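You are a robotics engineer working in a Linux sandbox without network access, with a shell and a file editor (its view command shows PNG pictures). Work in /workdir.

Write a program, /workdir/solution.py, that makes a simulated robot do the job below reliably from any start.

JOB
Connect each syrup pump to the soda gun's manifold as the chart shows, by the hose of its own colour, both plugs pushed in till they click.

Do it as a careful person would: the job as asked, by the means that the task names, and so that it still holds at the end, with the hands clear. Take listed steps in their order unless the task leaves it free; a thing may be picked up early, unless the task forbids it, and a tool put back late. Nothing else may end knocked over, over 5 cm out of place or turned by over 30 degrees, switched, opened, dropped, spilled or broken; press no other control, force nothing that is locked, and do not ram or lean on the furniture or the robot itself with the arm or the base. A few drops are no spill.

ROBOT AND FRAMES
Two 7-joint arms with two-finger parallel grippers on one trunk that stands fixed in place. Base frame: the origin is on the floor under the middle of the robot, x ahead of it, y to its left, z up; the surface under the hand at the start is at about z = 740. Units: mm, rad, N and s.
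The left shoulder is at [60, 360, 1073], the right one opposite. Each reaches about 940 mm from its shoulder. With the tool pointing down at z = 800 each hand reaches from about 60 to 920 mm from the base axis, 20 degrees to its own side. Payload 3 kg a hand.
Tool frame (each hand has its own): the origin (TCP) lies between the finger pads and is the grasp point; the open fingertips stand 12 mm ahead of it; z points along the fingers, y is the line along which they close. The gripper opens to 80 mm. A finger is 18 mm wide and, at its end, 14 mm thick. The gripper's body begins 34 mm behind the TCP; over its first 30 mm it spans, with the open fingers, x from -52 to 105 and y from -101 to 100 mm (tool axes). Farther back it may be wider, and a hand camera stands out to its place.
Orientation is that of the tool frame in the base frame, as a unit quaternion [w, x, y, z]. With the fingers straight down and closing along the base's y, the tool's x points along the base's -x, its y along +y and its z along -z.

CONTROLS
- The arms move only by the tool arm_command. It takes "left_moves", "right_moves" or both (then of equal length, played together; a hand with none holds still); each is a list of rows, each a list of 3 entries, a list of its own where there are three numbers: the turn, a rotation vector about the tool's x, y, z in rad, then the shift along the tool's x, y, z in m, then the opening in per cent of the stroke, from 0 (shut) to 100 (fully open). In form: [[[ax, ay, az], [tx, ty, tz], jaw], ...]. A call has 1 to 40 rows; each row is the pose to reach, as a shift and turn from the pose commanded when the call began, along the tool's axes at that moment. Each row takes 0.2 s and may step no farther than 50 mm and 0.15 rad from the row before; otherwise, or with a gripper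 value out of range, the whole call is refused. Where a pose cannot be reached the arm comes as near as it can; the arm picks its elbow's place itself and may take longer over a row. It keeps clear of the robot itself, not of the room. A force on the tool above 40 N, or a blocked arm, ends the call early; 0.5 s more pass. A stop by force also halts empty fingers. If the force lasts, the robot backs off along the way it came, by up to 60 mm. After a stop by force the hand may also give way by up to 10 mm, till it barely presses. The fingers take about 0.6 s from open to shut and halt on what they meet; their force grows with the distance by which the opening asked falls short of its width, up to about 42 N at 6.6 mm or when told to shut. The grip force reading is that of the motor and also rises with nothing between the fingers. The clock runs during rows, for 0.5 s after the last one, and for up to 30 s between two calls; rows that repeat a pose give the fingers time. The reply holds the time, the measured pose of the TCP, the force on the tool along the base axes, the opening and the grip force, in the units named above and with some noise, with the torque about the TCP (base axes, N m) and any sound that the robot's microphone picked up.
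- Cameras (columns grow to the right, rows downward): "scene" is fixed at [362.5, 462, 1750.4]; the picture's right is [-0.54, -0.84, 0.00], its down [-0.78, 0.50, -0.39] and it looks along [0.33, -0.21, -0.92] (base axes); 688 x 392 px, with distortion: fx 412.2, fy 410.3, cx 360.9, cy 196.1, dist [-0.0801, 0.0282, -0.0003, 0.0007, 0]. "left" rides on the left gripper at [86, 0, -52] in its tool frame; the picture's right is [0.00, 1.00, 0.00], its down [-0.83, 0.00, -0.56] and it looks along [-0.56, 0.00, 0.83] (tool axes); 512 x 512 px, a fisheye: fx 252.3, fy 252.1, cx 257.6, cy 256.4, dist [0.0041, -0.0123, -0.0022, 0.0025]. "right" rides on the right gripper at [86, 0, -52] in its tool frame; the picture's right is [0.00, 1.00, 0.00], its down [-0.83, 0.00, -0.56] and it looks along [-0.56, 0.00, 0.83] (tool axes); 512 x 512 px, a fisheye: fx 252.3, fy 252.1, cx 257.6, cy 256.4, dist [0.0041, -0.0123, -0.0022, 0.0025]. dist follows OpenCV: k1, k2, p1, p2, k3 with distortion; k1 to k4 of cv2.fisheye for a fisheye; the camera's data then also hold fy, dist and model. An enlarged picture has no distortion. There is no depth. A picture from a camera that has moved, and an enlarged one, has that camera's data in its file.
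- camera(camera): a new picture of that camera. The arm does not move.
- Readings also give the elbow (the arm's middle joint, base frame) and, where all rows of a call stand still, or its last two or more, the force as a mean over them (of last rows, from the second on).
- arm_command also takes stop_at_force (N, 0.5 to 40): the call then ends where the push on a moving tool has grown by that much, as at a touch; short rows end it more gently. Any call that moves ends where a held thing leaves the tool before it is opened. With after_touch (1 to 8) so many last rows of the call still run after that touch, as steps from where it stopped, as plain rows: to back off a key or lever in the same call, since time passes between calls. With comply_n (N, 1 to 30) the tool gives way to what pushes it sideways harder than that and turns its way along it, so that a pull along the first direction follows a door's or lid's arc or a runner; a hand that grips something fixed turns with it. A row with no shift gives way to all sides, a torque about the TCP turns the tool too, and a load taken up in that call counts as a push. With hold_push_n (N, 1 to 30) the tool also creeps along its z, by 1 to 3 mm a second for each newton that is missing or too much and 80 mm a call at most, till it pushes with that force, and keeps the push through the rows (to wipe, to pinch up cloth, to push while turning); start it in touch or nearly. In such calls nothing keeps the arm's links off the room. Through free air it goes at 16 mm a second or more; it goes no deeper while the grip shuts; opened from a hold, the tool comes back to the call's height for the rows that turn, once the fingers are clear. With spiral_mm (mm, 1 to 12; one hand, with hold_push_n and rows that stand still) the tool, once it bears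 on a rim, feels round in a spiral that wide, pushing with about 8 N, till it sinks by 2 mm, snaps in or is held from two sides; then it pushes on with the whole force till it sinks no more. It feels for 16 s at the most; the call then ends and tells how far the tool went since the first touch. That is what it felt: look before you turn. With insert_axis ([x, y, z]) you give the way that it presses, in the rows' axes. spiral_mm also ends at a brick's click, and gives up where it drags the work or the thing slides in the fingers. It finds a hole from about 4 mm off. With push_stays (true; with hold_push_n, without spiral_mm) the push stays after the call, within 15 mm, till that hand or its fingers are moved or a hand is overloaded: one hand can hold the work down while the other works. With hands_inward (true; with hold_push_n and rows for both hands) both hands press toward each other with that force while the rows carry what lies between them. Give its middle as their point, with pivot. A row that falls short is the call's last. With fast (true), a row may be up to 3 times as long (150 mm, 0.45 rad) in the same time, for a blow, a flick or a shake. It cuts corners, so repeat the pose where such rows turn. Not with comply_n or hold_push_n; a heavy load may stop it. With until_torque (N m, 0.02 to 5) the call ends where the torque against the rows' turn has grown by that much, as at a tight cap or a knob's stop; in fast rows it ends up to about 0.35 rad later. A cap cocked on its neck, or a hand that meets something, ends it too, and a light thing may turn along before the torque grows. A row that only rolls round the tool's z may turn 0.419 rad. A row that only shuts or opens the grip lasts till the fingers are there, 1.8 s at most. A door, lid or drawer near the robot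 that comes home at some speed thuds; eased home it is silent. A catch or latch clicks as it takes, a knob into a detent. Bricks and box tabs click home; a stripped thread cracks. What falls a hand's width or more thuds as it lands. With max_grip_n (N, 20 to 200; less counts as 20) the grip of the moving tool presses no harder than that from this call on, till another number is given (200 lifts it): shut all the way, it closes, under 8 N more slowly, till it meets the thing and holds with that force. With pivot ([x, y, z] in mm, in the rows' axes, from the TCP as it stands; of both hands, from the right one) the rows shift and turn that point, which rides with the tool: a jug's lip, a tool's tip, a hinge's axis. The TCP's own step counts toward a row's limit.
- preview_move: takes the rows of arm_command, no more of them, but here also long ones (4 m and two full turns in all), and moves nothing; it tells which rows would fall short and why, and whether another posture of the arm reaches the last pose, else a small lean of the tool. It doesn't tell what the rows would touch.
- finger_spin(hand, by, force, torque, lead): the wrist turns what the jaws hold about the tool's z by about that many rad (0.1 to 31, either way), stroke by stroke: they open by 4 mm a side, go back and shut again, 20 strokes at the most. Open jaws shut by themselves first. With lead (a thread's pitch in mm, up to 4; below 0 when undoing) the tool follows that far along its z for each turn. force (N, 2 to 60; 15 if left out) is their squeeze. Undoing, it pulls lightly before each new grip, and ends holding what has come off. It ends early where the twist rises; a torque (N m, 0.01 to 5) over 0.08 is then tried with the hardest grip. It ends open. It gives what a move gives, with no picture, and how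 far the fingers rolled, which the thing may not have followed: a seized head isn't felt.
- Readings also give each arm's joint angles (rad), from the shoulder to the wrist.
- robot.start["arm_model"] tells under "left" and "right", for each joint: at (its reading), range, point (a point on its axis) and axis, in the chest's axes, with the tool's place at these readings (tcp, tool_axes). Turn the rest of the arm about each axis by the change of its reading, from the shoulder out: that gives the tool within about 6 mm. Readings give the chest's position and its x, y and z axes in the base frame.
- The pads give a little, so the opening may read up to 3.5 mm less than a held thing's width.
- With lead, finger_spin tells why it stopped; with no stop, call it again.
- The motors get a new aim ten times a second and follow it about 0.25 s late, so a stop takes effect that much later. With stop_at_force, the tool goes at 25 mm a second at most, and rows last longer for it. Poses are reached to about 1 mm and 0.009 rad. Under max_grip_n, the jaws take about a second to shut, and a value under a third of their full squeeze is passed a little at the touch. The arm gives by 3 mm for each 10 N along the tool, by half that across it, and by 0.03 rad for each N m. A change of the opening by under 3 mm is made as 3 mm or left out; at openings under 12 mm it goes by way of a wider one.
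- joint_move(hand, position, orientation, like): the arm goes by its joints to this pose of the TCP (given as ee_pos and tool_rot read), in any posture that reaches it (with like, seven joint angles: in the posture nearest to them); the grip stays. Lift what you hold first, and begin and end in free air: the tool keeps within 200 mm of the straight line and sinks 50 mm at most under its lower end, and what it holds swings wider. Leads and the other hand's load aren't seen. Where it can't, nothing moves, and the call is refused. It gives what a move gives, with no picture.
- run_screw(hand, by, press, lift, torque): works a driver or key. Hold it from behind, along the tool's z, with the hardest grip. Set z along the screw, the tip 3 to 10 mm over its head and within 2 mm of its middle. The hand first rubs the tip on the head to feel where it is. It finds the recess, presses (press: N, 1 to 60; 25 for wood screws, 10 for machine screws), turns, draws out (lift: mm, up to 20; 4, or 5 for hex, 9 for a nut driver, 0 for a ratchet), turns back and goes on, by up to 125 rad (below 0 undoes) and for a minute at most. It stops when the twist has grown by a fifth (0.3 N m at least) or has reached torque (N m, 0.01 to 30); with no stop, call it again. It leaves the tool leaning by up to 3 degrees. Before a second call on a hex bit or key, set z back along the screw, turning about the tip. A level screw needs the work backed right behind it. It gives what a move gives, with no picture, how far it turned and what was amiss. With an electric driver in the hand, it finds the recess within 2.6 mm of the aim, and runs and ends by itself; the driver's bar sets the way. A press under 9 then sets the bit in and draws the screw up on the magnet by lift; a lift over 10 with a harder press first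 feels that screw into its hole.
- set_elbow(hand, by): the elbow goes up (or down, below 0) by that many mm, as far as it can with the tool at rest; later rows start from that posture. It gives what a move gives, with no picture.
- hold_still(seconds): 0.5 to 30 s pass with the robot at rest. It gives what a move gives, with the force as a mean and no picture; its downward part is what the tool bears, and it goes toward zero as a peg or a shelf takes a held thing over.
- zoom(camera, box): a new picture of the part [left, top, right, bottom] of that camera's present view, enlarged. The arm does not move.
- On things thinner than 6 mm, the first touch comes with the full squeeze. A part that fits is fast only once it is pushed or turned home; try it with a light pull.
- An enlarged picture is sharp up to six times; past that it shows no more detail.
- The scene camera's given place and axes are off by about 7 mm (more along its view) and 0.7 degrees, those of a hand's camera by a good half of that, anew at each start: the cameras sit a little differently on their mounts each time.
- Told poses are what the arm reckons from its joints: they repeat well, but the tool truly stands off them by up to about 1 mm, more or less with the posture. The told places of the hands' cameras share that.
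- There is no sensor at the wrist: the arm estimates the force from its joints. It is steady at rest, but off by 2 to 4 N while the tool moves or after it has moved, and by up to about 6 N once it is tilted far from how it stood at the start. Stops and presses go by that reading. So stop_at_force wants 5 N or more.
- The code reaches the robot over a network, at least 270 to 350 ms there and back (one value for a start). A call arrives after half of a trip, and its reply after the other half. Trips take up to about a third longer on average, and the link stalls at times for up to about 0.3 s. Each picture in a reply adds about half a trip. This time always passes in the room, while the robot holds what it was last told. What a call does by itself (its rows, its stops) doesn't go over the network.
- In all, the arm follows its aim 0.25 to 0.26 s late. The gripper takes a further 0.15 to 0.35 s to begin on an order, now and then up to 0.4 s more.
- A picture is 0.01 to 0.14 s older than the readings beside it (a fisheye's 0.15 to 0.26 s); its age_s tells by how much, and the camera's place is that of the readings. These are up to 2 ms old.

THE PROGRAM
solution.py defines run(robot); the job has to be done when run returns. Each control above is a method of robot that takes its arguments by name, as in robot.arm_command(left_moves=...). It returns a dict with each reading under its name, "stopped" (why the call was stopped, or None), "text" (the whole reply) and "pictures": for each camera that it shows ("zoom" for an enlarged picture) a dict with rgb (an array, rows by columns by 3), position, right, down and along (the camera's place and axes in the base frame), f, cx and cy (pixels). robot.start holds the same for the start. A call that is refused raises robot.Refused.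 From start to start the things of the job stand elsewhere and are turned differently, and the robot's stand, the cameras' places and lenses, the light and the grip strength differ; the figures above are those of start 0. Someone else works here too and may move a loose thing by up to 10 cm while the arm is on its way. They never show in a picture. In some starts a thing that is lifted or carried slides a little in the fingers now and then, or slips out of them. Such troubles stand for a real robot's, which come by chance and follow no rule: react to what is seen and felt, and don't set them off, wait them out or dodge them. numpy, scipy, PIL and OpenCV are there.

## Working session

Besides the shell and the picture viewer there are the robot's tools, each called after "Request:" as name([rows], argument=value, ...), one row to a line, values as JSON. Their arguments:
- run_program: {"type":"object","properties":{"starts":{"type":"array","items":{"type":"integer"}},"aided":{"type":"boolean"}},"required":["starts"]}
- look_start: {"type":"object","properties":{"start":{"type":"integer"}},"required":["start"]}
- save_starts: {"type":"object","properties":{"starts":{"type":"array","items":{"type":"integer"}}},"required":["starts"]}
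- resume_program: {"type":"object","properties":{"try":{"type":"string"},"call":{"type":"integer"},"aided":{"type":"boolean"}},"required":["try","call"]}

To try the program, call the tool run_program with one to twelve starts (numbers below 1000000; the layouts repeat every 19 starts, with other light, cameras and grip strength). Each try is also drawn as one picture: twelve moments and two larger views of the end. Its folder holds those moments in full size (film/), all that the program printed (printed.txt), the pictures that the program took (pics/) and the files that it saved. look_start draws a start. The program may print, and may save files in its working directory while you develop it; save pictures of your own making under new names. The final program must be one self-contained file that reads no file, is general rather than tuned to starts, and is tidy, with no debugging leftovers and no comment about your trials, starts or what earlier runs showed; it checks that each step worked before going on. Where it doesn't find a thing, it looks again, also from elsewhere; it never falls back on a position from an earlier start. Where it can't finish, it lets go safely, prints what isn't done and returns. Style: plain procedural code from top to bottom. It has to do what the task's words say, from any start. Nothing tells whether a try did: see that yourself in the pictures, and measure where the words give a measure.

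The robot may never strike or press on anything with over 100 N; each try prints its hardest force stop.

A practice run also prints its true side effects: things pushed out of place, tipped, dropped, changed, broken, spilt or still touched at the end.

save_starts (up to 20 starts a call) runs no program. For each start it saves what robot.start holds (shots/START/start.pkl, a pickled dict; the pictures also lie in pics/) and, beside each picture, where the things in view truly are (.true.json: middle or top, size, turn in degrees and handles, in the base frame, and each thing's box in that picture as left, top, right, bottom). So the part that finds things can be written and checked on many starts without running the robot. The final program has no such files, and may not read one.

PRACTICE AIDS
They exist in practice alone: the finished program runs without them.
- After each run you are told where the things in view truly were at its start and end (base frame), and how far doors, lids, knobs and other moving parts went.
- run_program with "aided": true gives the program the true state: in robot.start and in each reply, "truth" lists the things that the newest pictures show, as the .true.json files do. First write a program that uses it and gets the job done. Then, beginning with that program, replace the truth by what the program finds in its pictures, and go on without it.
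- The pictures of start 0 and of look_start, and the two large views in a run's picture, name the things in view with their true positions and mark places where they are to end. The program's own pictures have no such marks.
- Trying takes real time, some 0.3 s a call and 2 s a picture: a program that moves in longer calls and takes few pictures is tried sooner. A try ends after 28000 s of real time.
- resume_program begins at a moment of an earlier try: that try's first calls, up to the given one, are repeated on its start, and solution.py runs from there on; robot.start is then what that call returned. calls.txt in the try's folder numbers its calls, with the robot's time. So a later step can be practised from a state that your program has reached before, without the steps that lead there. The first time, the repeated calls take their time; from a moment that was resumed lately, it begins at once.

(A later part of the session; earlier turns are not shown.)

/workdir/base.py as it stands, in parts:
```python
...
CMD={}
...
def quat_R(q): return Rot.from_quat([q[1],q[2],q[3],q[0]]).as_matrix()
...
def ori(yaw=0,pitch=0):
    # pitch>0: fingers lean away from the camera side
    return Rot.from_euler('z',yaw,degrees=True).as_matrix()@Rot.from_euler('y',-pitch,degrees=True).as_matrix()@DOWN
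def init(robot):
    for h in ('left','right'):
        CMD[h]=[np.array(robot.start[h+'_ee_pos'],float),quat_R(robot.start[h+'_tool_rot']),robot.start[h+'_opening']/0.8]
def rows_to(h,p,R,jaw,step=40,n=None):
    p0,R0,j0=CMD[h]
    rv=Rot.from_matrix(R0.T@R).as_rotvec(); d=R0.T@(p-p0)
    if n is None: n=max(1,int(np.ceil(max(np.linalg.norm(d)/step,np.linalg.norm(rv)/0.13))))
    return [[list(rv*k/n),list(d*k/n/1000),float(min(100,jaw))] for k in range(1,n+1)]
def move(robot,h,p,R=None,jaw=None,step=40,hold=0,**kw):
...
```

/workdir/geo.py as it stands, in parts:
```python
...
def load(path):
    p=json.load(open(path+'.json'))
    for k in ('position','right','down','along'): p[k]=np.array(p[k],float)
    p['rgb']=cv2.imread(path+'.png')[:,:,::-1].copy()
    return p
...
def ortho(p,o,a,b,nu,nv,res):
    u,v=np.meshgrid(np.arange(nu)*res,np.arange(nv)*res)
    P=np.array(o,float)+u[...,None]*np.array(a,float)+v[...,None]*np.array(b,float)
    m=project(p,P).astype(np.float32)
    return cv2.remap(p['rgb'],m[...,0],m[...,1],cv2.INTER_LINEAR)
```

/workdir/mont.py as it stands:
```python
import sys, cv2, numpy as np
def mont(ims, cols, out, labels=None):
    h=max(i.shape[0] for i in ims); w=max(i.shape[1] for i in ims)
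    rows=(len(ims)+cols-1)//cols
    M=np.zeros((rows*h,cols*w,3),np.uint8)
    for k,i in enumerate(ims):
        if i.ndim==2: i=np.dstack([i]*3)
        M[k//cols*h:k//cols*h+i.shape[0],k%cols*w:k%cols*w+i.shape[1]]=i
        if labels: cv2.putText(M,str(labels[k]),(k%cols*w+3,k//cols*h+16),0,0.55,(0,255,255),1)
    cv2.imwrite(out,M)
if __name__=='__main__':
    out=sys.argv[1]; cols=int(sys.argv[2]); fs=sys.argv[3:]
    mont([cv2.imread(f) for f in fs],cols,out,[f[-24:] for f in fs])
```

Request:
run_program(starts=[7], aided=true)

```text
start 7: the program ran to its end; ended at 33 s after 24 calls; force stops 0; side effects: none; picture: runs/003_start7/film.png
truly, at the start (base frame, mm): red hose middle [591.0, 321.0, 744.0]; red hose plug middle [591.0, 574.0, 748.0], turned 0.0 degrees; red hose plug middle [589.0, 68.0, 748.0], turned 180.0 degrees; yellow hose middle [447.0, 265.0, 744.0]; yellow hose plug middle [442.0, 518.0, 748.0], turned 2.0 degrees; yellow hose plug middle [442.0, 12.0, 748.0], turned 178.0 degrees; green hose middle [665.0, 286.0, 744.0]; green hose plug middle [668.0, 539.0, 748.0], turned -1.0 degrees; green hose plug middle [662.0, 33.0, 748.0], turned 179.0 degrees; blue hose middle [471.0, 357.0, 744.0]; blue hose plug middle [456.0, 610.0, 748.0], turned 3.0 degrees; blue hose plug middle [487.0, 105.0, 748.0], turned -177.0 degrees; white hose middle [539.0, 340.0, 744.0]; white hose plug middle [532.0, 593.0, 748.0], turned 2.0 degrees; white hose plug middle [546.0, 87.0, 748.0], turned -178.0 degrees; steel cube middle [452.0, -85.0, 752.0], turned -94.0 degrees
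truly, at the end (base frame, mm): red hose middle [591.0, 321.0, 744.0]; red hose plug middle [591.0, 574.0, 748.0], turned 0.0 degrees; red hose plug middle [589.0, 68.0, 748.0], turned 180.0 degrees; yellow hose middle [447.0, 265.0, 744.0]; yellow hose plug middle [442.0, 518.0, 748.0], turned 2.0 degrees; yellow hose plug middle [442.0, 12.0, 748.0], turned 178.0 degrees; green hose middle [665.0, 286.0, 744.0]; green hose plug middle [668.0, 539.0, 748.0], turned -1.0 degrees; green hose plug middle [662.0, 33.0, 748.0], turned 179.0 degrees; blue hose middle [471.0, 357.0, 744.0]; blue hose plug middle [456.0, 610.0, 748.0], turned 3.0 degrees; blue hose plug middle [487.0, 105.0, 748.0], turned -177.0 degrees; white hose middle [539.0, 340.0, 744.0]; white hose plug middle [532.0, 593.0, 748.0], turned 2.0 degrees; white hose plug middle [546.0, 87.0, 748.0], turned -178.0 degrees; steel cap middle [575.0, -75.0, 752.0], turned 90.0 degrees
left -> [ 400.  450. 1150.] got [399.8, 449.8, 1150.6] [0.0, 0.0, 1.0, 0.002] F [0.3, 2.0, -0.4] open 80.2 stop None t 1.1 [] [-0.335, -0.663, 0.065, 2.484, 0.037, 1.319, -0.293]
right -> [437.   0. 950.] got [437.0, 0.3, 949.8] [-0.001, -0.001, 1.0, 0.001] F [-0.9, 0.0, -1.3] open 16.7 stop None t 3.1 [] [0.707, 0.089, 0.056, 2.299, -0.003, 0.756, 0.763]
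right -> [437.   0. 950.] got [436.9, 0.6, 950.0] [0.0, 0.709, -0.705, -0.003] F [0.6, -0.9, -0.7] open 16.7 stop None t 7.7 [] [0.613, 0.091, 0.15, 2.297, -0.012, 0.756, -0.805]
right -> [437.   0. 950.] got [436.9, 0.2, 949.8] [0.0, 0.708, -0.707, -0.003] F [0.4, -0.9, -1.0] open 47.5 stop None t 10.8 [] [0.613, 0.089, 0.15, 2.299, -0.012, 0.756, -0.801]
right -> [437.   0. 950.] got [436.9, 0.2, 949.8] [0.0, 0.708, -0.707, -0.003] F [0.4, -1.0, -1.0] open 0.0 stop None t 14.5 [] [0.613, 0.089, 0.15, 2.299, -0.012, 0.756, -0.801]
right -> [560. 150. 950.] got [560.0, 149.8, 950.1] [0.0, 0.966, 0.0, 0.26] F [1.0, -1.1, -0.8] open 31.9 stop None t 18.8 [] [0.717, 0.511, 0.138, 1.768, -0.798, 0.646, -1.717]
right -> [600. 150. 790.] got [600.0, 149.7, 789.7] [0.0, 0.966, 0.0, 0.26] F [0.8, -1.4, -1.1] open 31.9 stop None t 22.2 [] [0.742, 0.883, 0.037, 1.562, -0.939, 0.478, -1.578]
left -> [450. 500. 950.] got [449.5, 499.6, 949.4] [-0.181, 0.683, 0.684, 0.182] F [0.9, -1.4, -0.3] open 31.5 stop None t 27.1 [] [-0.269, -0.208, 0.051, 2.688, -0.813, 0.714, -1.145]
left -> [600. 500. 850.] got [599.5, 499.7, 849.6] [-0.003, 0.965, 0.01, 0.261] F [0.2, 0.3, 0.5] open 31.5 stop None t 31.9 [] [-0.62, 0.497, 0.173, 2.066, -2.206, -0.182, -1.36]
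```

```bash
cd /workdir; ls runs/003_start7/pics/*.png; python3 - <<'E'
from geo import *
from mont import mont
import glob
D='runs/003_start7/pics/'
zs=sorted(glob.glob(D+'*zoom.png'))
ims=[]
for f,res in zip(zs,[0.4,0.2,0.4,0.2,0.2]):
    p=load(f[:-4]); n=700
    x0=437-n*res/2; z0=930+n*res
    im=ortho(p,[x0,0,z0],[1,0,0],[0,0,-1],n,n,res)[:,:,::-1].copy()
    im=np.clip(255*(im/255.)**0.6,0,255).astype(np.uint8)
    st=20 if res>0.3 else 10
    for z in range(-20,260,st):
        v=int((z0-950-z)/res); cv2.line(im,(0,v),(n,v),(0,160,160),1); cv2.putText(im,str(z),(2,v-2),0,0.4,(0,255,255))
    for x in range(-140,140,st):
        u=int(n/2+x/res); cv2.line(im,(u,0),(u,n),(0,160,160),1); cv2.putText(im,str(x),(u+2,n-4),0,0.35,(0,255,255))
    ims.append(im)
mont(ims,3,'v/a.png')
mont([cv2.imread(f) for f in sorted(glob.glob(D+'*.png')) if 'zoom' not in f and '000' not in f],4,'v/b.png')
E
```

```text
runs/003_start7/pics/000_left.png
runs/003_start7/pics/000_right.png
runs/003_start7/pics/000_scene.png
runs/003_start7/pics/003_zoom.png
runs/003_start7/pics/004_zoom.png
runs/003_start7/pics/007_zoom.png
runs/003_start7/pics/008_zoom.png
runs/003_start7/pics/010_zoom.png
runs/003_start7/pics/011_right.png
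runs/003_start7/pics/014_right.png
runs/003_start7/pics/016_right.png
runs/003_start7/pics/017_scene.png
runs/003_start7/pics/019_right.png
runs/003_start7/pics/020_scene.png
runs/003_start7/pics/022_left.png
runs/003_start7/pics/023_scene.png
runs/003_start7/pics/025_left.png
runs/003_start7/pics/026_scene.png
```

View /workdir/v/a.png

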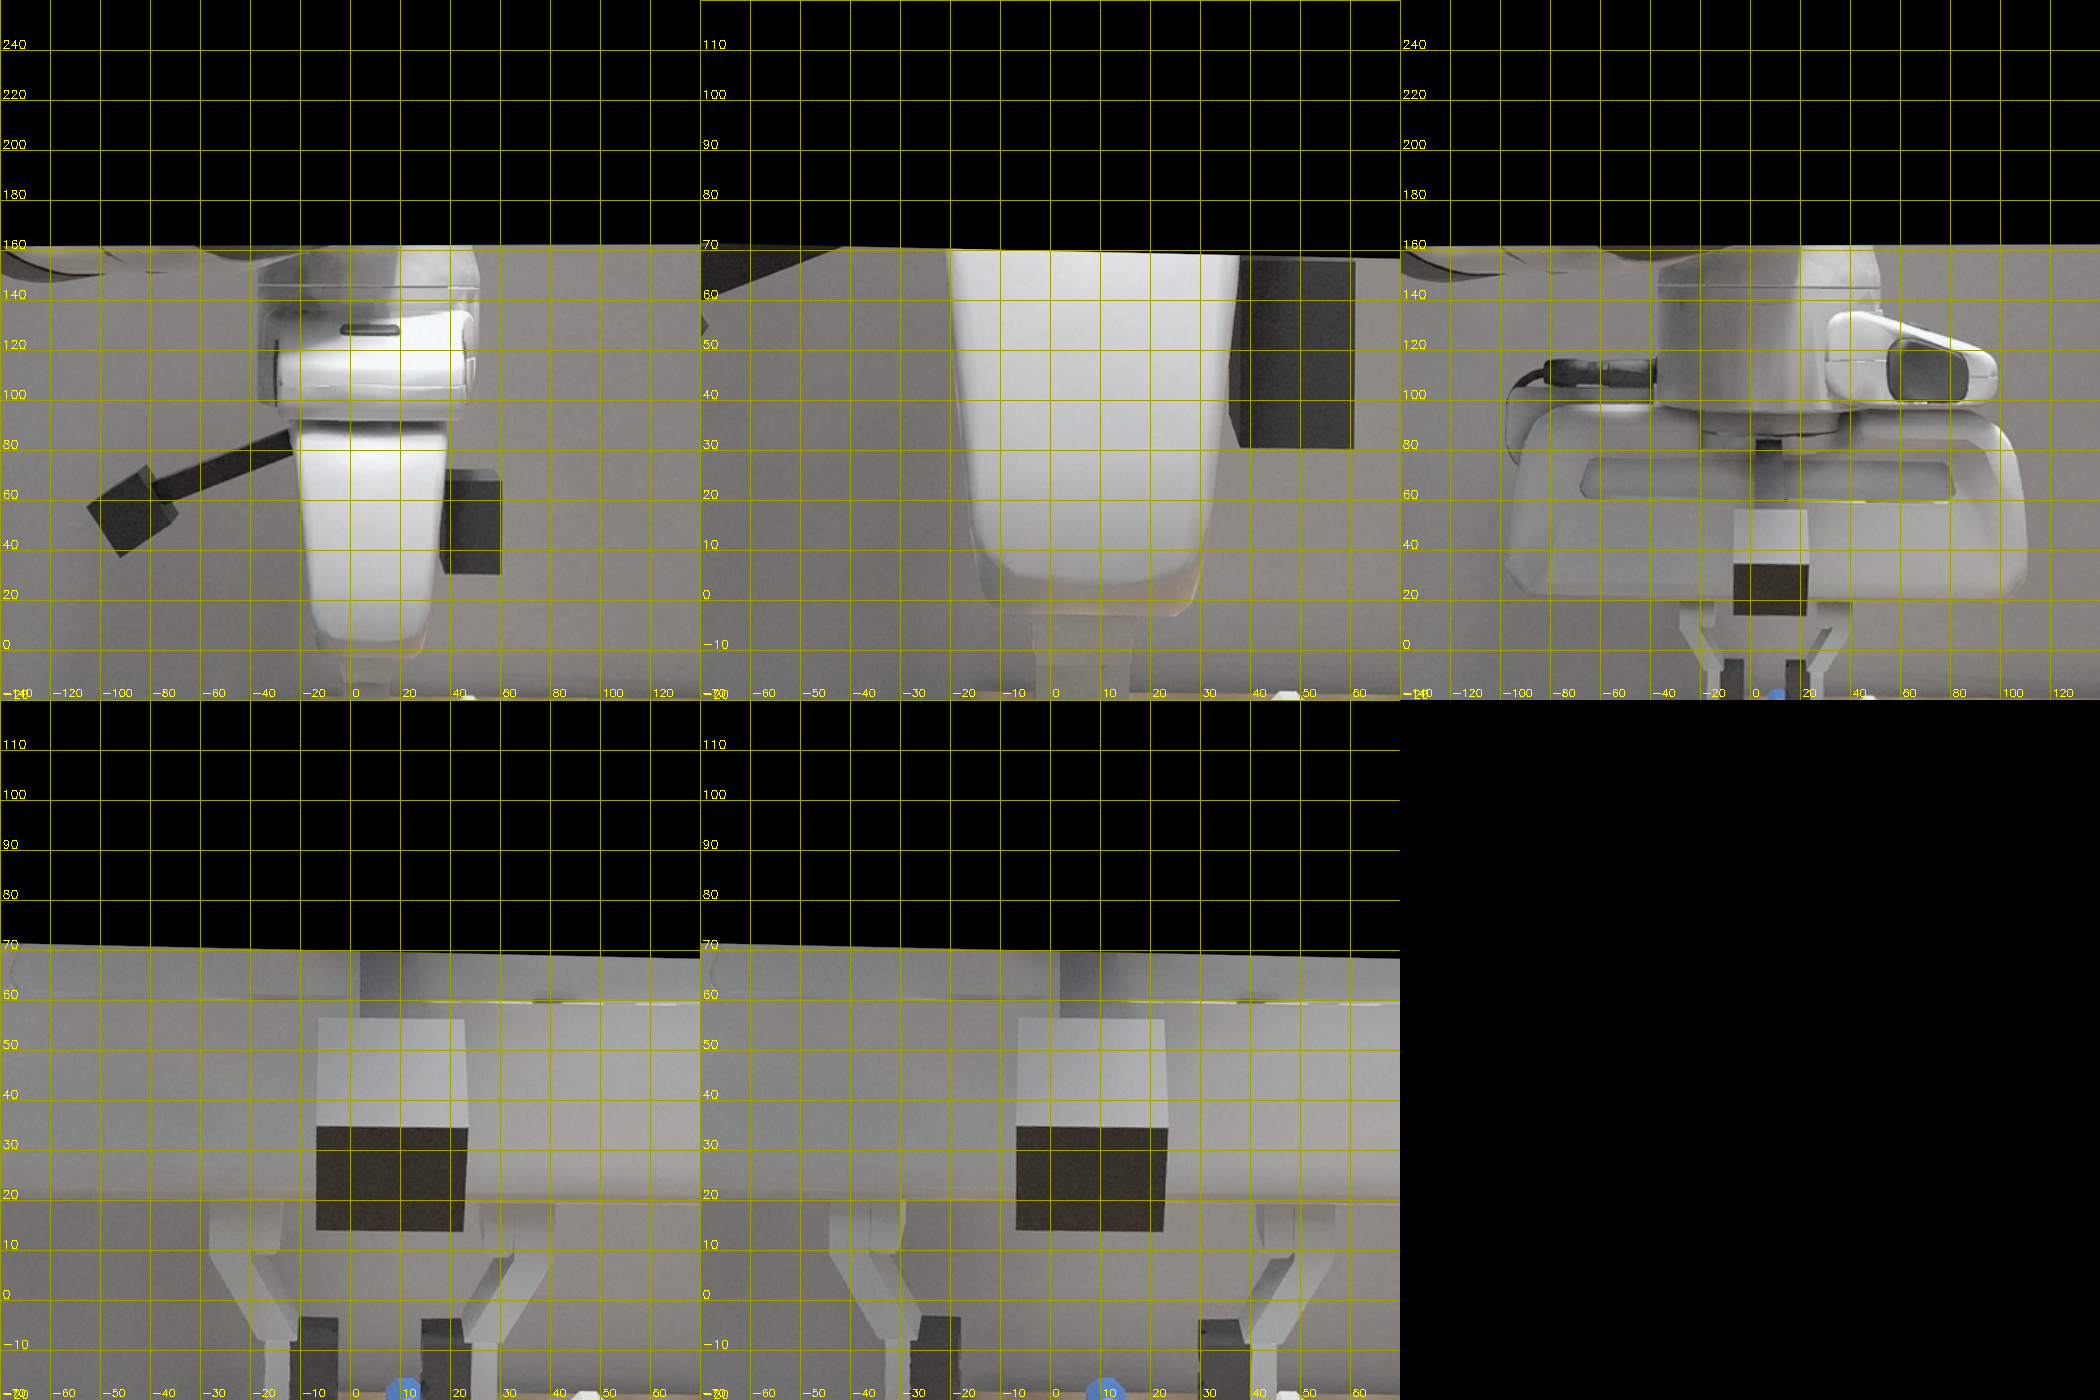

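View /workdir/v/b.png

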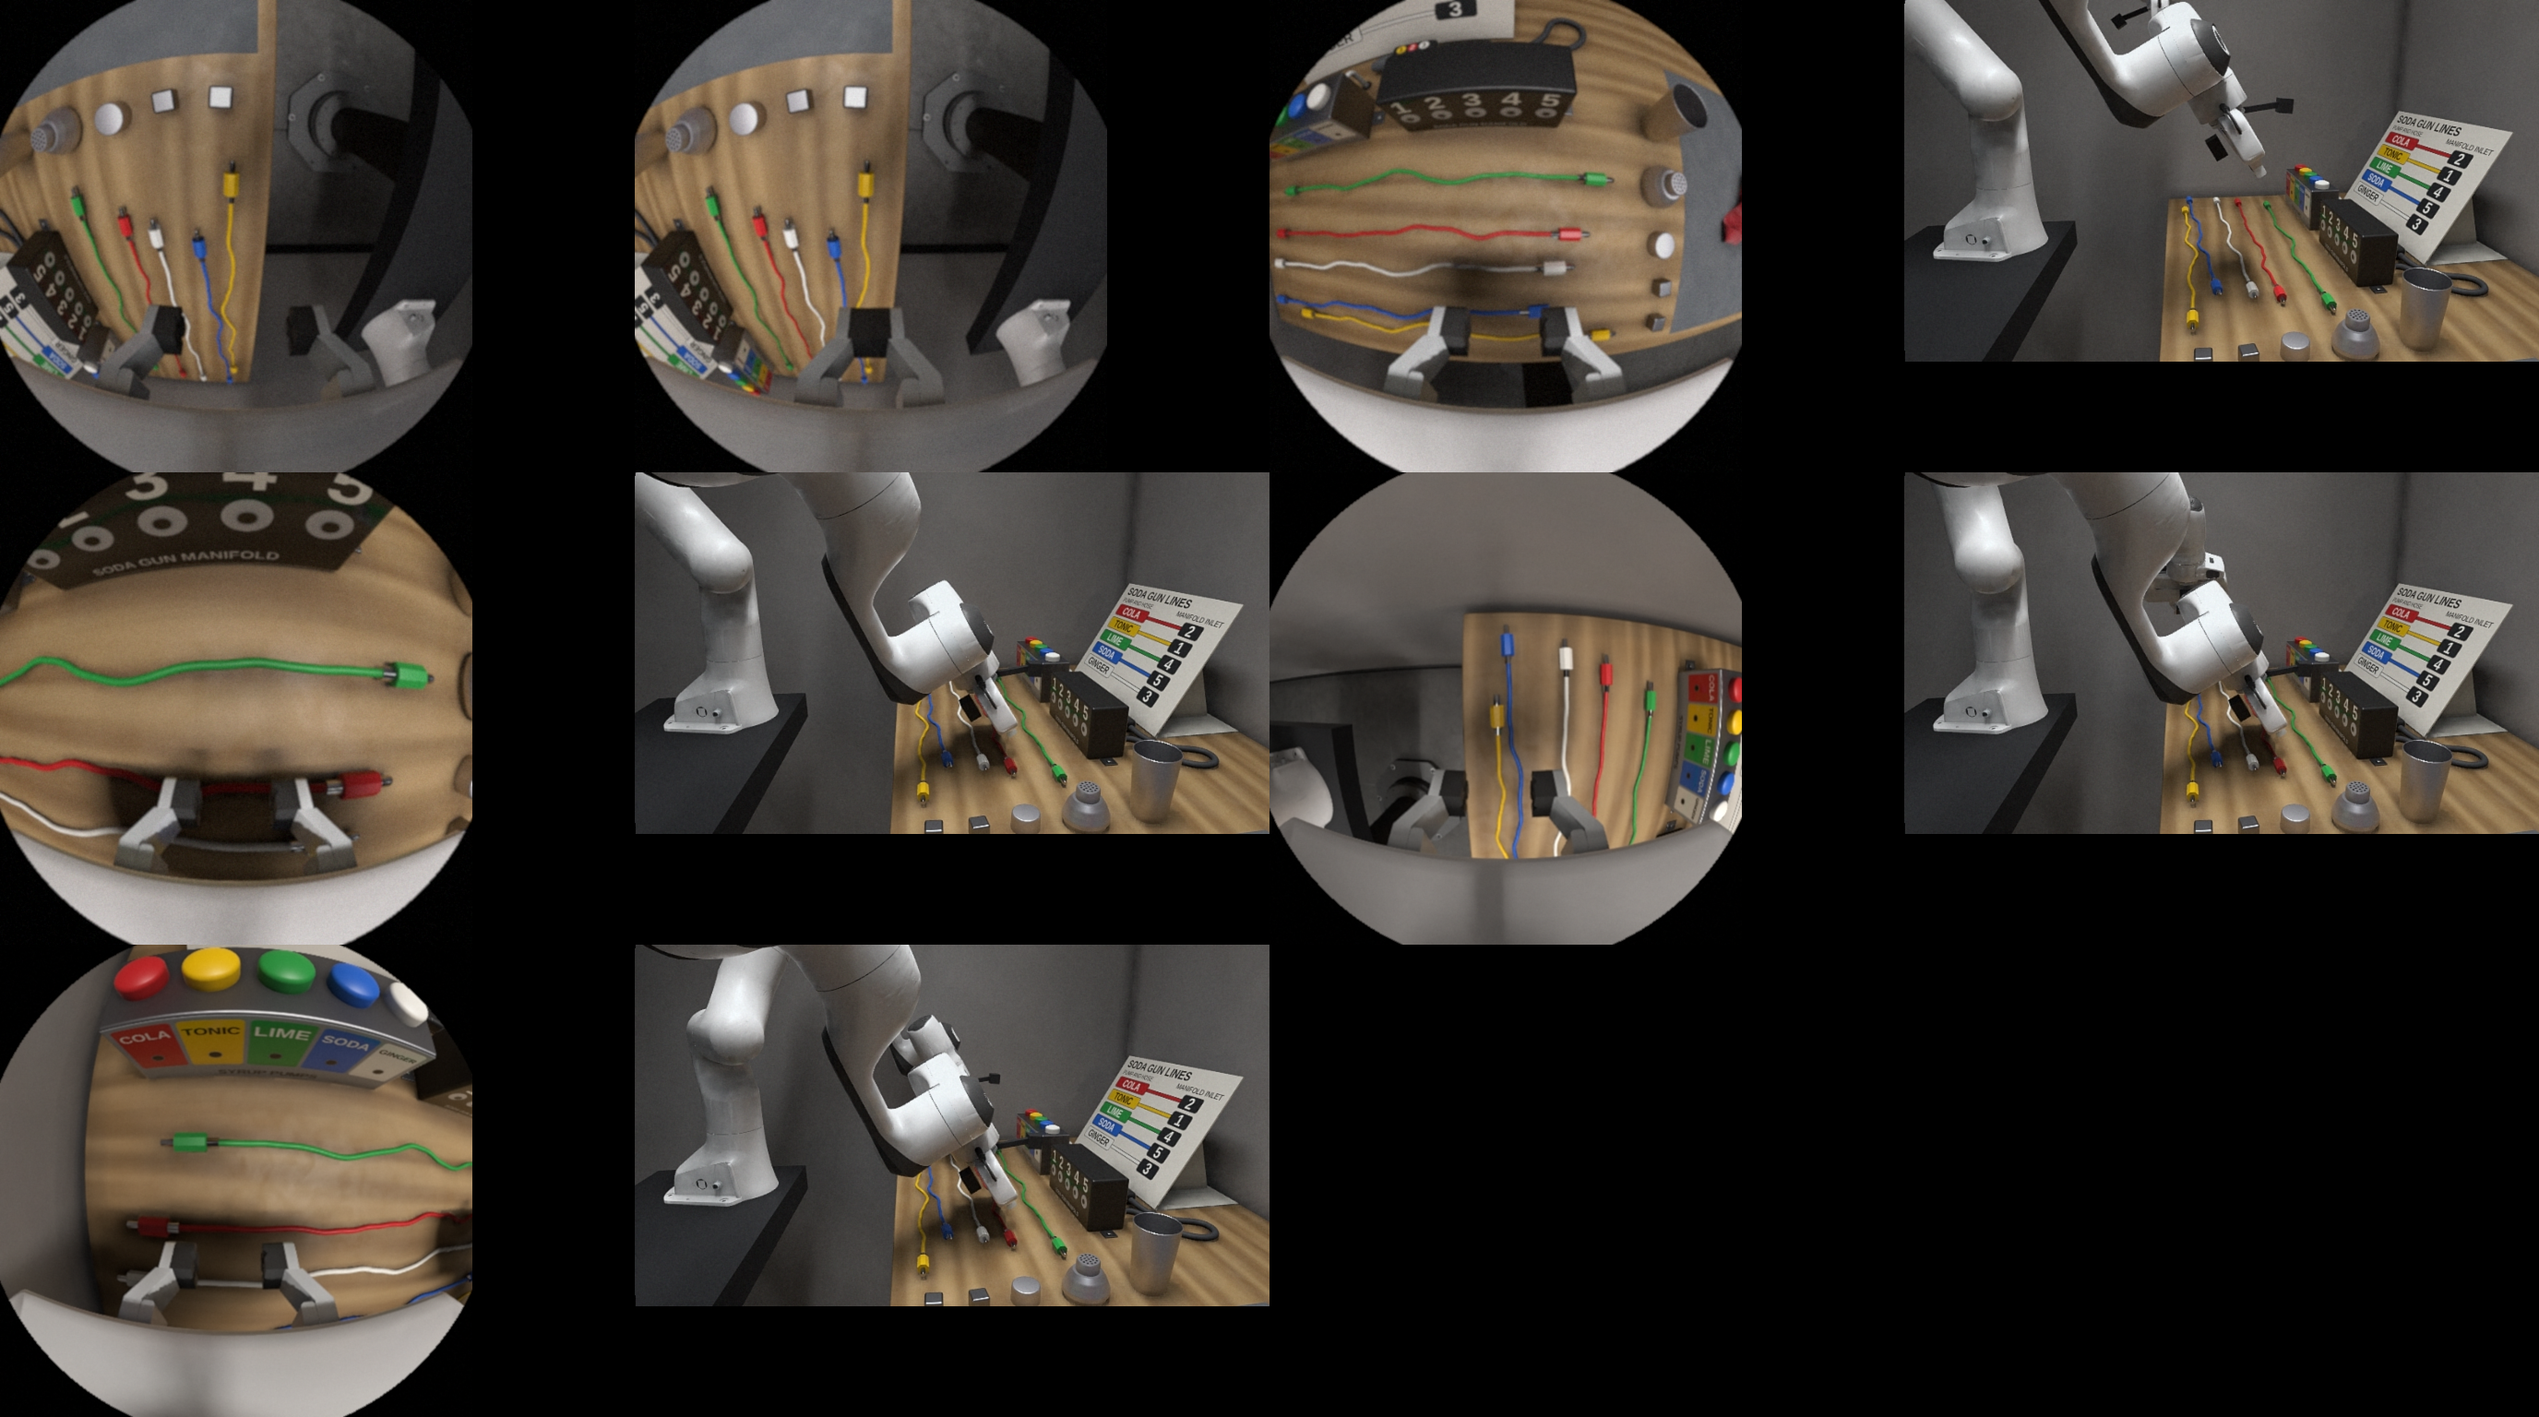

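```bash
cd /workdir; cat >> base.py <<'E'
def grip(phi,a=20): return ori(phi+180,-a)
def move2(robot,tl,tr,step=40,hold=0,**kw):
    T={'left':tl,'right':tr}
    n=max(len(rows_to(h,np.array(T[h][0],float),T[h][1],T[h][2],step)) for h in T)
    A={}
    for h in T:
        rows=rows_to(h,np.array(T[h][0],float),T[h][1],T[h][2],n=n); A[h+'_moves']=rows+[rows[-1]]*hold
    r=robot.arm_command(**A,**kw)
    for h in T:
        CMD[h]=[np.array(T[h][0],float),T[h][1],T[h][2]]
        if r['stopped']: CMD[h][:2]=[np.array(r[h+'_ee_pos']),quat_R(r[h+'_tool_rot'])]
        print(h,'->',np.round(T[h][0],1),'got',r[h+'_ee_pos'],'F',r[h+'_contact_force'],'open',r[h+'_opening'],r[h+'_finger_force'],'stop',r['stopped'],'t',r['time'], r[h+'_joint angles'],r[h+'_elbow'])
    return r
def dirv(phi): return np.array([np.cos(np.radians(phi)),np.sin(np.radians(phi)),0])
E
cat base.py geo.py > solution.py; cat >> solution.py <<'E'
def run(robot):
    init(robot)
    pl=np.array([666,445,755.4])-3*dirv(92); pr=np.array([683,-61,755.4])-3*dirv(-88)
    Z=np.array([0,0,1.])
    move2(robot,(pl+120*Z,grip(92),35),(pr+120*Z,grip(-88),35))
    robot.camera(camera='left');robot.camera(camera='right')
    move2(robot,(pl+20*Z,grip(92),35),(pr+20*Z,grip(-88),35))
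    robot.camera(camera='left');robot.camera(camera='right');robot.camera(camera='scene')
    move2(robot,(pl,grip(92),35),(pr,grip(-88),35),step=10)
    move2(robot,(pl,grip(92),0),(pr,grip(-88),0),hold=2)
    robot.camera(camera='left');robot.camera(camera='right')
    move2(robot,(pl+100*Z+[0,-10,0],grip(92),0),(pr+100*Z+[0,10,0],grip(-88),0),step=25)
    robot.camera(camera='scene')
    move2(robot,([690,370,855],grip(0),0),([690,43,855],grip(0),0))
    robot.camera(camera='scene');robot.camera(camera='left');robot.camera(camera='right')
    robot.zoom(camera='left',box=[196,270,316,390]);robot.zoom(camera='right',box=[196,270,316,390])
    move2(robot,([735,370,795.4],grip(0),0),([735,43,795.9],grip(0),0))
    robot.camera(camera='scene');robot.camera(camera='left');robot.camera(camera='right')
    robot.zoom(camera='scene',box=[410,150,510,280])
    for x in range(744,768,2):
        r=move(robot,'right',[x,43,795.9],hold=2)
        print([l for l in r['text'].split('\n') if 'ound' in l or 'click' in l])
        if r['stopped']: break
    print(r['text']); print(r.keys())
    robot.zoom(camera='scene',box=[410,150,510,280])
E
```

```text
(no output)
```

Request:
run_program(starts=[3], aided=true)

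```text
start 3: the program ran to its end; ended at 41 s after 37 calls; force stops 0; side effects: green line a is still touched; green line b is still touched; picture: runs/004_start3/film.png
truly, at the start (base frame, mm): red hose middle [634.0, 189.0, 744.0]; red hose plug middle [628.0, 442.0, 748.0], turned 1.0 degrees; red hose plug middle [641.0, -64.0, 748.0], turned -179.0 degrees; yellow hose middle [512.0, 201.0, 744.0]; yellow hose plug middle [510.0, 454.0, 748.0], turned 1.0 degrees; yellow hose plug middle [514.0, -52.0, 748.0], turned -179.0 degrees; green hose middle [674.0, 192.0, 744.0]; green hose plug middle [666.0, 445.0, 748.0], turned 2.0 degrees; green hose plug middle [683.0, -61.0, 748.0], turned -178.0 degrees; blue hose middle [552.0, 218.0, 744.0]; blue hose plug middle [550.0, 471.0, 748.0], turned 0.0 degrees; blue hose plug middle [553.0, -35.0, 748.0], turned -180.0 degrees; white hose middle [586.0, 199.0, 744.0]; white hose plug middle [583.0, 452.0, 748.0], turned 0.0 degrees; white hose plug middle [588.0, -54.0, 748.0], turned -180.0 degrees; steel cube middle [502.0, -185.0, 752.0], turned -94.0 degrees
truly, at the end (base frame, mm): red hose middle [634.0, 189.0, 744.0]; red hose plug middle [628.0, 442.0, 748.0], turned 1.0 degrees; red hose plug middle [641.0, -64.0, 748.0], turned -179.0 degrees; yellow hose middle [512.0, 201.0, 744.0]; yellow hose plug middle [514.0, -52.0, 748.0], turned -179.0 degrees; green hose middle [644.0, 205.0, 774.0]; green hose plug middle [732.0, 369.0, 797.0], turned -90.0 degrees; green hose plug middle [764.0, 45.0, 790.0], turned -90.0 degrees; blue hose middle [552.0, 218.0, 744.0]; blue hose plug middle [553.0, -35.0, 748.0], turned -180.0 degrees; white hose middle [586.0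, 199.0, 744.0]; white hose plug middle [583.0, 452.0, 748.0], turned 0.0 degrees; white hose plug middle [588.0, -54.0, 748.0], turned -180.0 degrees; gun hose middle [942.0, -16.0, 749.0]; soda gun middle [912.0, 169.0, 757.0], turned -90.0 degrees; cobbler shaker middle [805.0, -175.0, 790.0], turned 90.0 degrees
ight -> [758.   43.  795.9] got [756.8, 45.1, 797.5] [0.0, 0.986, 0.002, 0.167] F [-5.8, 3.0, -0.2] open 15.6 stop None t 34.6 [] [0.319, 1.108, 0.34, 1.164, -0.723, 0.702, -2.196]
[]
right -> [760.   43.  795.9] got [758.7, 45.1, 797.6] [0.0, 0.986, 0.002, 0.167] F [-7.3, 2.4, 0.2] open 15.6 stop None t 36.0 [] [0.321, 1.115, 0.342, 1.152, -0.719, 0.707, -2.203]
[]
right -> [762.   43.  795.9] got [759.6, 45.1, 797.7] [0.0, 0.986, 0.002, 0.166] F [-10.1, 1.2, 0.8] open 15.6 stop None t 37.5 [] [0.321, 1.119, 0.342, 1.143, -0.717, 0.712, -2.206]
[]
right -> [764.   43.  795.9] got [760.3, 45.2, 797.3] [0.002, 0.986, 0.001, 0.165] F [-15.8, -0.6, 2.2] open 15.6 stop None t 38.9 [] [0.323, 1.124, 0.344, 1.134, -0.714, 0.717, -2.21]
[]
right -> [766.   43.  795.9] got [760.9, 45.0, 797.5] [0.002, 0.986, 0.0, 0.164] F [-18.8, -1.4, 3.6] open 15.6 stop None t 40.3 [] [0.323, 1.127, 0.344, 1.127, -0.712, 0.721, -2.213]
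[]
time: 40.3
left_ee_pos: [729.6, 369.2, 804.2]
left_tool_rot: [0.0, 0.986, -0.002, 0.168]
left_contact_force: [0.3, -0.9, 0.6]
left_mean force: [0.33, -0.86, 0.62]
left_torque: [0.0, -0.03, -0.03]
left_opening: 15.6
left_finger_force: 37.8
left_joint angles: [-0.449, 0.744, 0.391, 1.906, -0.799, 0.272, -2.595]
left_elbow: [317.0, 449.2, 1254.1]
right_ee_pos: [760.9, 45.0, 797.5]
right_tool_rot: [0.002, 0.986, 0.0, 0.164]
right_contact_force: [-18.8, -1.4, 3.6]
right_mean force: [-18.69, -1.18, 3.53]
right_torque: [-0.32, -0.28, -0.12]
right_opening: 15.6
right_finger_force: 37.7
right_joint angles: [0.323, 1.127, 0.344, 1.127, -0.712, 0.721, -2.213]
right_elbow: [353.0, -233.1, 1138.8]
right joints allow a turn about the tool's z of: [4.887, -1.396]
the left forearm leant on something, up to 8 N
chest position: [-0.3, -0.3, 1072.9]
chest axes: [[1.0, 0.0, 0.0004], [0.0, 1.0, 0.0003], [-0.0004, -0.0003, 1.0]]
hardest press of base, trunk or arm so far: 58 N
stops so far: 1
dict_keys(['stopped', 'text', 'time', 'left_ee_pos', 'left_tool_rot', 'left_contact_force', 'left_mean force', 'left_torque', 'left_opening', 'left_finger_force', 'left_joint angles', 'left_elbow', 'right_ee_pos', 'right_tool_rot', 'right_contact_force', 'right_mean force', 'right_torque', 'right_opening', 'right_finger_force', 'right_joint angles', 'right_elbow', "right joints allow a turn about the tool's z of", 'the left forearm leant on something, up to 8 N', 'chest position', 'chest axes', 'hardest press of base, trunk or arm so far', 'stops so far', 'truth', 'pictures'])
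```

```bash
cd /workdir; cut -c1-260 runs/004_start3/printed.txt | head -48; python3 mont.py v/a.png 4 $(ls runs/004_start3/pics/*.png | tail -n +4)
```

```text
left -> [666.1 442.  875.4] got [666.4, 442.6, 874.9] F [-0.1, -1.0, -0.9] open 28.3 0.1 stop None t 3.4 [-0.136, 0.464, 0.068, 1.972, -0.559, 0.771, -1.192] [274.1, 384.1, 1319.0]
right -> [682.9 -58.  875.4] got [682.9, -58.0, 875.3] F [0.5, 2.1, 0.5] open 27.7 0.0 stop None t 3.4 [0.443, 0.768, 0.106, 1.422, -0.415, 1.164, -0.873] [308.0, -232.9, 1244.0]
left -> [666.1 442.  775.4] got [666.0, 442.1, 775.9] F [0.4, -1.5, -0.4] open 28.3 0.1 stop None t 5.9 [-0.103, 0.672, 0.016, 1.923, -0.644, 0.625, -1.084] [320.0, 386.0, 1269.0]
right -> [682.9 -58.  775.4] got [682.6, -58.0, 774.7] F [-5.6, -1.9, 2.5] open 27.7 0.1 stop None t 5.9 [0.454, 0.946, 0.087, 1.381, -0.445, 1.033, -0.822] [330.0, -220.1, 1191.0]
left -> [666.1 442.  755.4] got [666.3, 442.0, 755.5] F [0.2, -2.9, -0.4] open 28.3 0.0 stop None t 8.6 [-0.096, 0.717, 0.005, 1.904, -0.656, 0.6, -1.065] [329.0, 386.1, 1257.0]
right -> [682.9 -58.  755.4] got [682.8, -57.9, 756.1] F [-0.9, 0.2, -0.2] open 27.7 0.1 stop None t 8.6 [0.456, 0.981, 0.082, 1.368, -0.45, 1.009, -0.813] [334.0, -218.0, 1181.1]
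left -> [666.1 442.  755.4] got [666.2, 442.2, 755.3] F [0.3, -2.9, -0.7] open 15.6 38.5 stop None t 10.5 [-0.098, 0.717, 0.005, 1.904, -0.656, 0.6, -1.065] [329.0, 386.1, 1257.0]
right -> [682.9 -58.  755.4] got [682.8, -58.2, 755.5] F [-0.9, 0.5, -0.5] open 15.6 38.4 stop None t 10.5 [0.456, 0.981, 0.082, 1.367, -0.45, 1.011, -0.815] [334.1, -218.1, 1180.0]
left -> [666.1 432.  855.4] got [666.3, 432.0, 855.3] F [1.0, -0.3, -0.8] open 15.6 37.9 stop None t 13.3 [-0.117, 0.501, 0.065, 1.969, -0.574, 0.749, -1.157] [283.1, 381.0, 1311.0]
right -> [682.9 -48.  855.4] got [682.8, -47.8, 855.3] F [-0.5, 0.8, -0.7] open 15.6 38.2 stop None t 13.3 [0.456, 0.817, 0.108, 1.389, -0.421, 1.152, -0.853] [313.1, -226.1, 1230.0]
left -> [690 370 855] got [690.4, 370.5, 855.3] F [1.3, -1.4, 1.4] open 15.6 37.7 stop None t 17.4 [-0.532, 0.548, 0.454, 2.107, -0.764, 0.243, -2.595] [275.0, 445.1, 1304.0]
right -> [690  43 855] got [690.0, 42.8, 854.9] F [-0.4, -0.7, -1.0] open 15.8 37.9 stop None t 17.4 [0.295, 0.806, 0.349, 1.56, -0.757, 0.627, -2.046] [321.0, -251.0, 1236.3]
left -> [735.  370.  795.4] got [730.2, 370.1, 804.7] F [1.6, -0.9, 1.3] open 15.6 37.8 stop stopped in row 2 (left hand): the arm was blocked; the commanded pose is now the measured one t 21.1 [-0.449, 0.742, 0.389, 1.908, -0.801, 0.271, -2.595] [317.0, 449.2
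right -> [735.   43.  795.9] got [728.6, 42.0, 803.1] F [1.4, 1.3, -2.5] open 15.6 37.6 stop stopped in row 2 (left hand): the arm was blocked; the commanded pose is now the measured one t 21.1 [0.311, 1.005, 0.33, 1.339, -0.75, 0.646, -2.121] [346.1, -239.9, 
right -> [744.   43.  795.9] got [744.0, 43.0, 796.9] [0.001, 0.986, 0.001, 0.167] F [-0.5, 1.6, -1.3] open 15.6 stop None t 24.6 [] [0.316, 1.065, 0.333, 1.246, -0.737, 0.67, -2.157]
[]
right -> [746.   43.  795.9] got [746.3, 43.4, 796.9] [0.001, 0.986, 0.001, 0.167] F [-0.6, 1.2, -0.9] open 15.6 stop None t 26.0 [] [0.316, 1.072, 0.333, 1.232, -0.735, 0.675, -2.164]
[]
right -> [748.   43.  795.9] got [748.2, 42.8, 796.9] [0.001, 0.986, 0.001, 0.167] F [-1.2, 1.7, -2.0] open 15.6 stop None t 27.4 [] [0.316, 1.077, 0.335, 1.223, -0.733, 0.679, -2.169]
[]
right -> [750.   43.  795.9] got [750.5, 43.1, 797.0] [0.001, 0.986, 0.001, 0.167] F [0.3, 1.6, -2.7] open 15.6 stop None t 28.8 [] [0.316, 1.084, 0.335, 1.21, -0.73, 0.684, -2.175]
[]
right -> [752.   43.  795.9] got [752.5, 43.7, 797.0] [0.001, 0.986, 0.001, 0.167] F [-0.3, 1.8, -2.7] open 15.6 stop None t 30.3 [] [0.318, 1.093, 0.337, 1.194, -0.728, 0.691, -2.182]
[]
right -> [754.   43.  795.9] got [753.9, 45.0, 797.4] [0.0, 0.986, 0.002, 0.167] F [-2.5, 4.0, -1.8] open 15.6 stop None t 31.8 [] [0.318, 1.096, 0.339, 1.185, -0.726, 0.693, -2.187]
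[]
right -> [756.   43.  795.9] got [755.0, 45.1, 797.5] [0.0, 0.986, 0.002, 0.167] F [-4.5, 2.4, -0.5] open 15.6 stop None t 33.2 [] [0.319, 1.101, 0.339, 1.176, -0.724, 0.696, -2.19]
[]
right -> [758.   43.  795.9] got [756.8, 45.1, 797.5] [0.0, 0.986, 0.002, 0.167] F [-5.8, 3.0, -0.2] open 15.6 stop None t 34.6 [] [0.319, 1.108, 0.34, 1.164, -0.723, 0.702, -2.196]
[]
right -> [760.   43.  795.9] got [758.7, 45.1, 797.6] [0.0, 0.986, 0.002, 0.167] F [-7.3, 2.4, 0.2] open 15.6 stop None t 36.0 [] [0.321, 1.115, 0.342, 1.152, -0.719, 0.707, -2.203]
[]
right -> [762.   43.  795.9] got [759.6, 45.1, 797.7] [0.0, 0.986, 0.002, 0.166] F [-10.1, 1.2, 0.8] open 15.6 stop None t 37.5 [] [0.321, 1.119, 0.342, 1.143, -0.717, 0.712, -2.206]
[]
right -> [764.   43.  795.9] got [760.3, 45.2, 797.3] [0.002, 0.986, 0.001, 0.165] F [-15.8, -0.6, 2.2] open 15.6 stop None t 38.9 [] [0.323, 1.124, 0.344, 1.134, -0.714, 0.717, -2.21]
[]
right -> [766.   43.  795.9] got [760.9, 45.0, 797.5] [0.002, 0.986, 0.0, 0.164] F [-18.8, -1.4, 3.6] open 15.6 stop None t 40.3 [] [0.323, 1.127, 0.344, 1.127, -0.712, 0.721, -2.213]
[]
time: 40.3
left_ee_pos: [729.6, 369.2, 804.2]
left_tool_rot: [0.0, 0.986, -0.002, 0.168]
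left_contact_force: [0.3, -0.9, 0.6]
left_mean force: [0.33, -0.86, 0.62]
left_torque: [0.0, -0.03, -0.03]
left_opening: 15.6
left_finger_force: 37.8
left_joint angles: [-0.449, 0.744, 0.391, 1.906, -0.799, 0.272, -2.595]
left_elbow: [317.0, 449.2, 1254.1]
```

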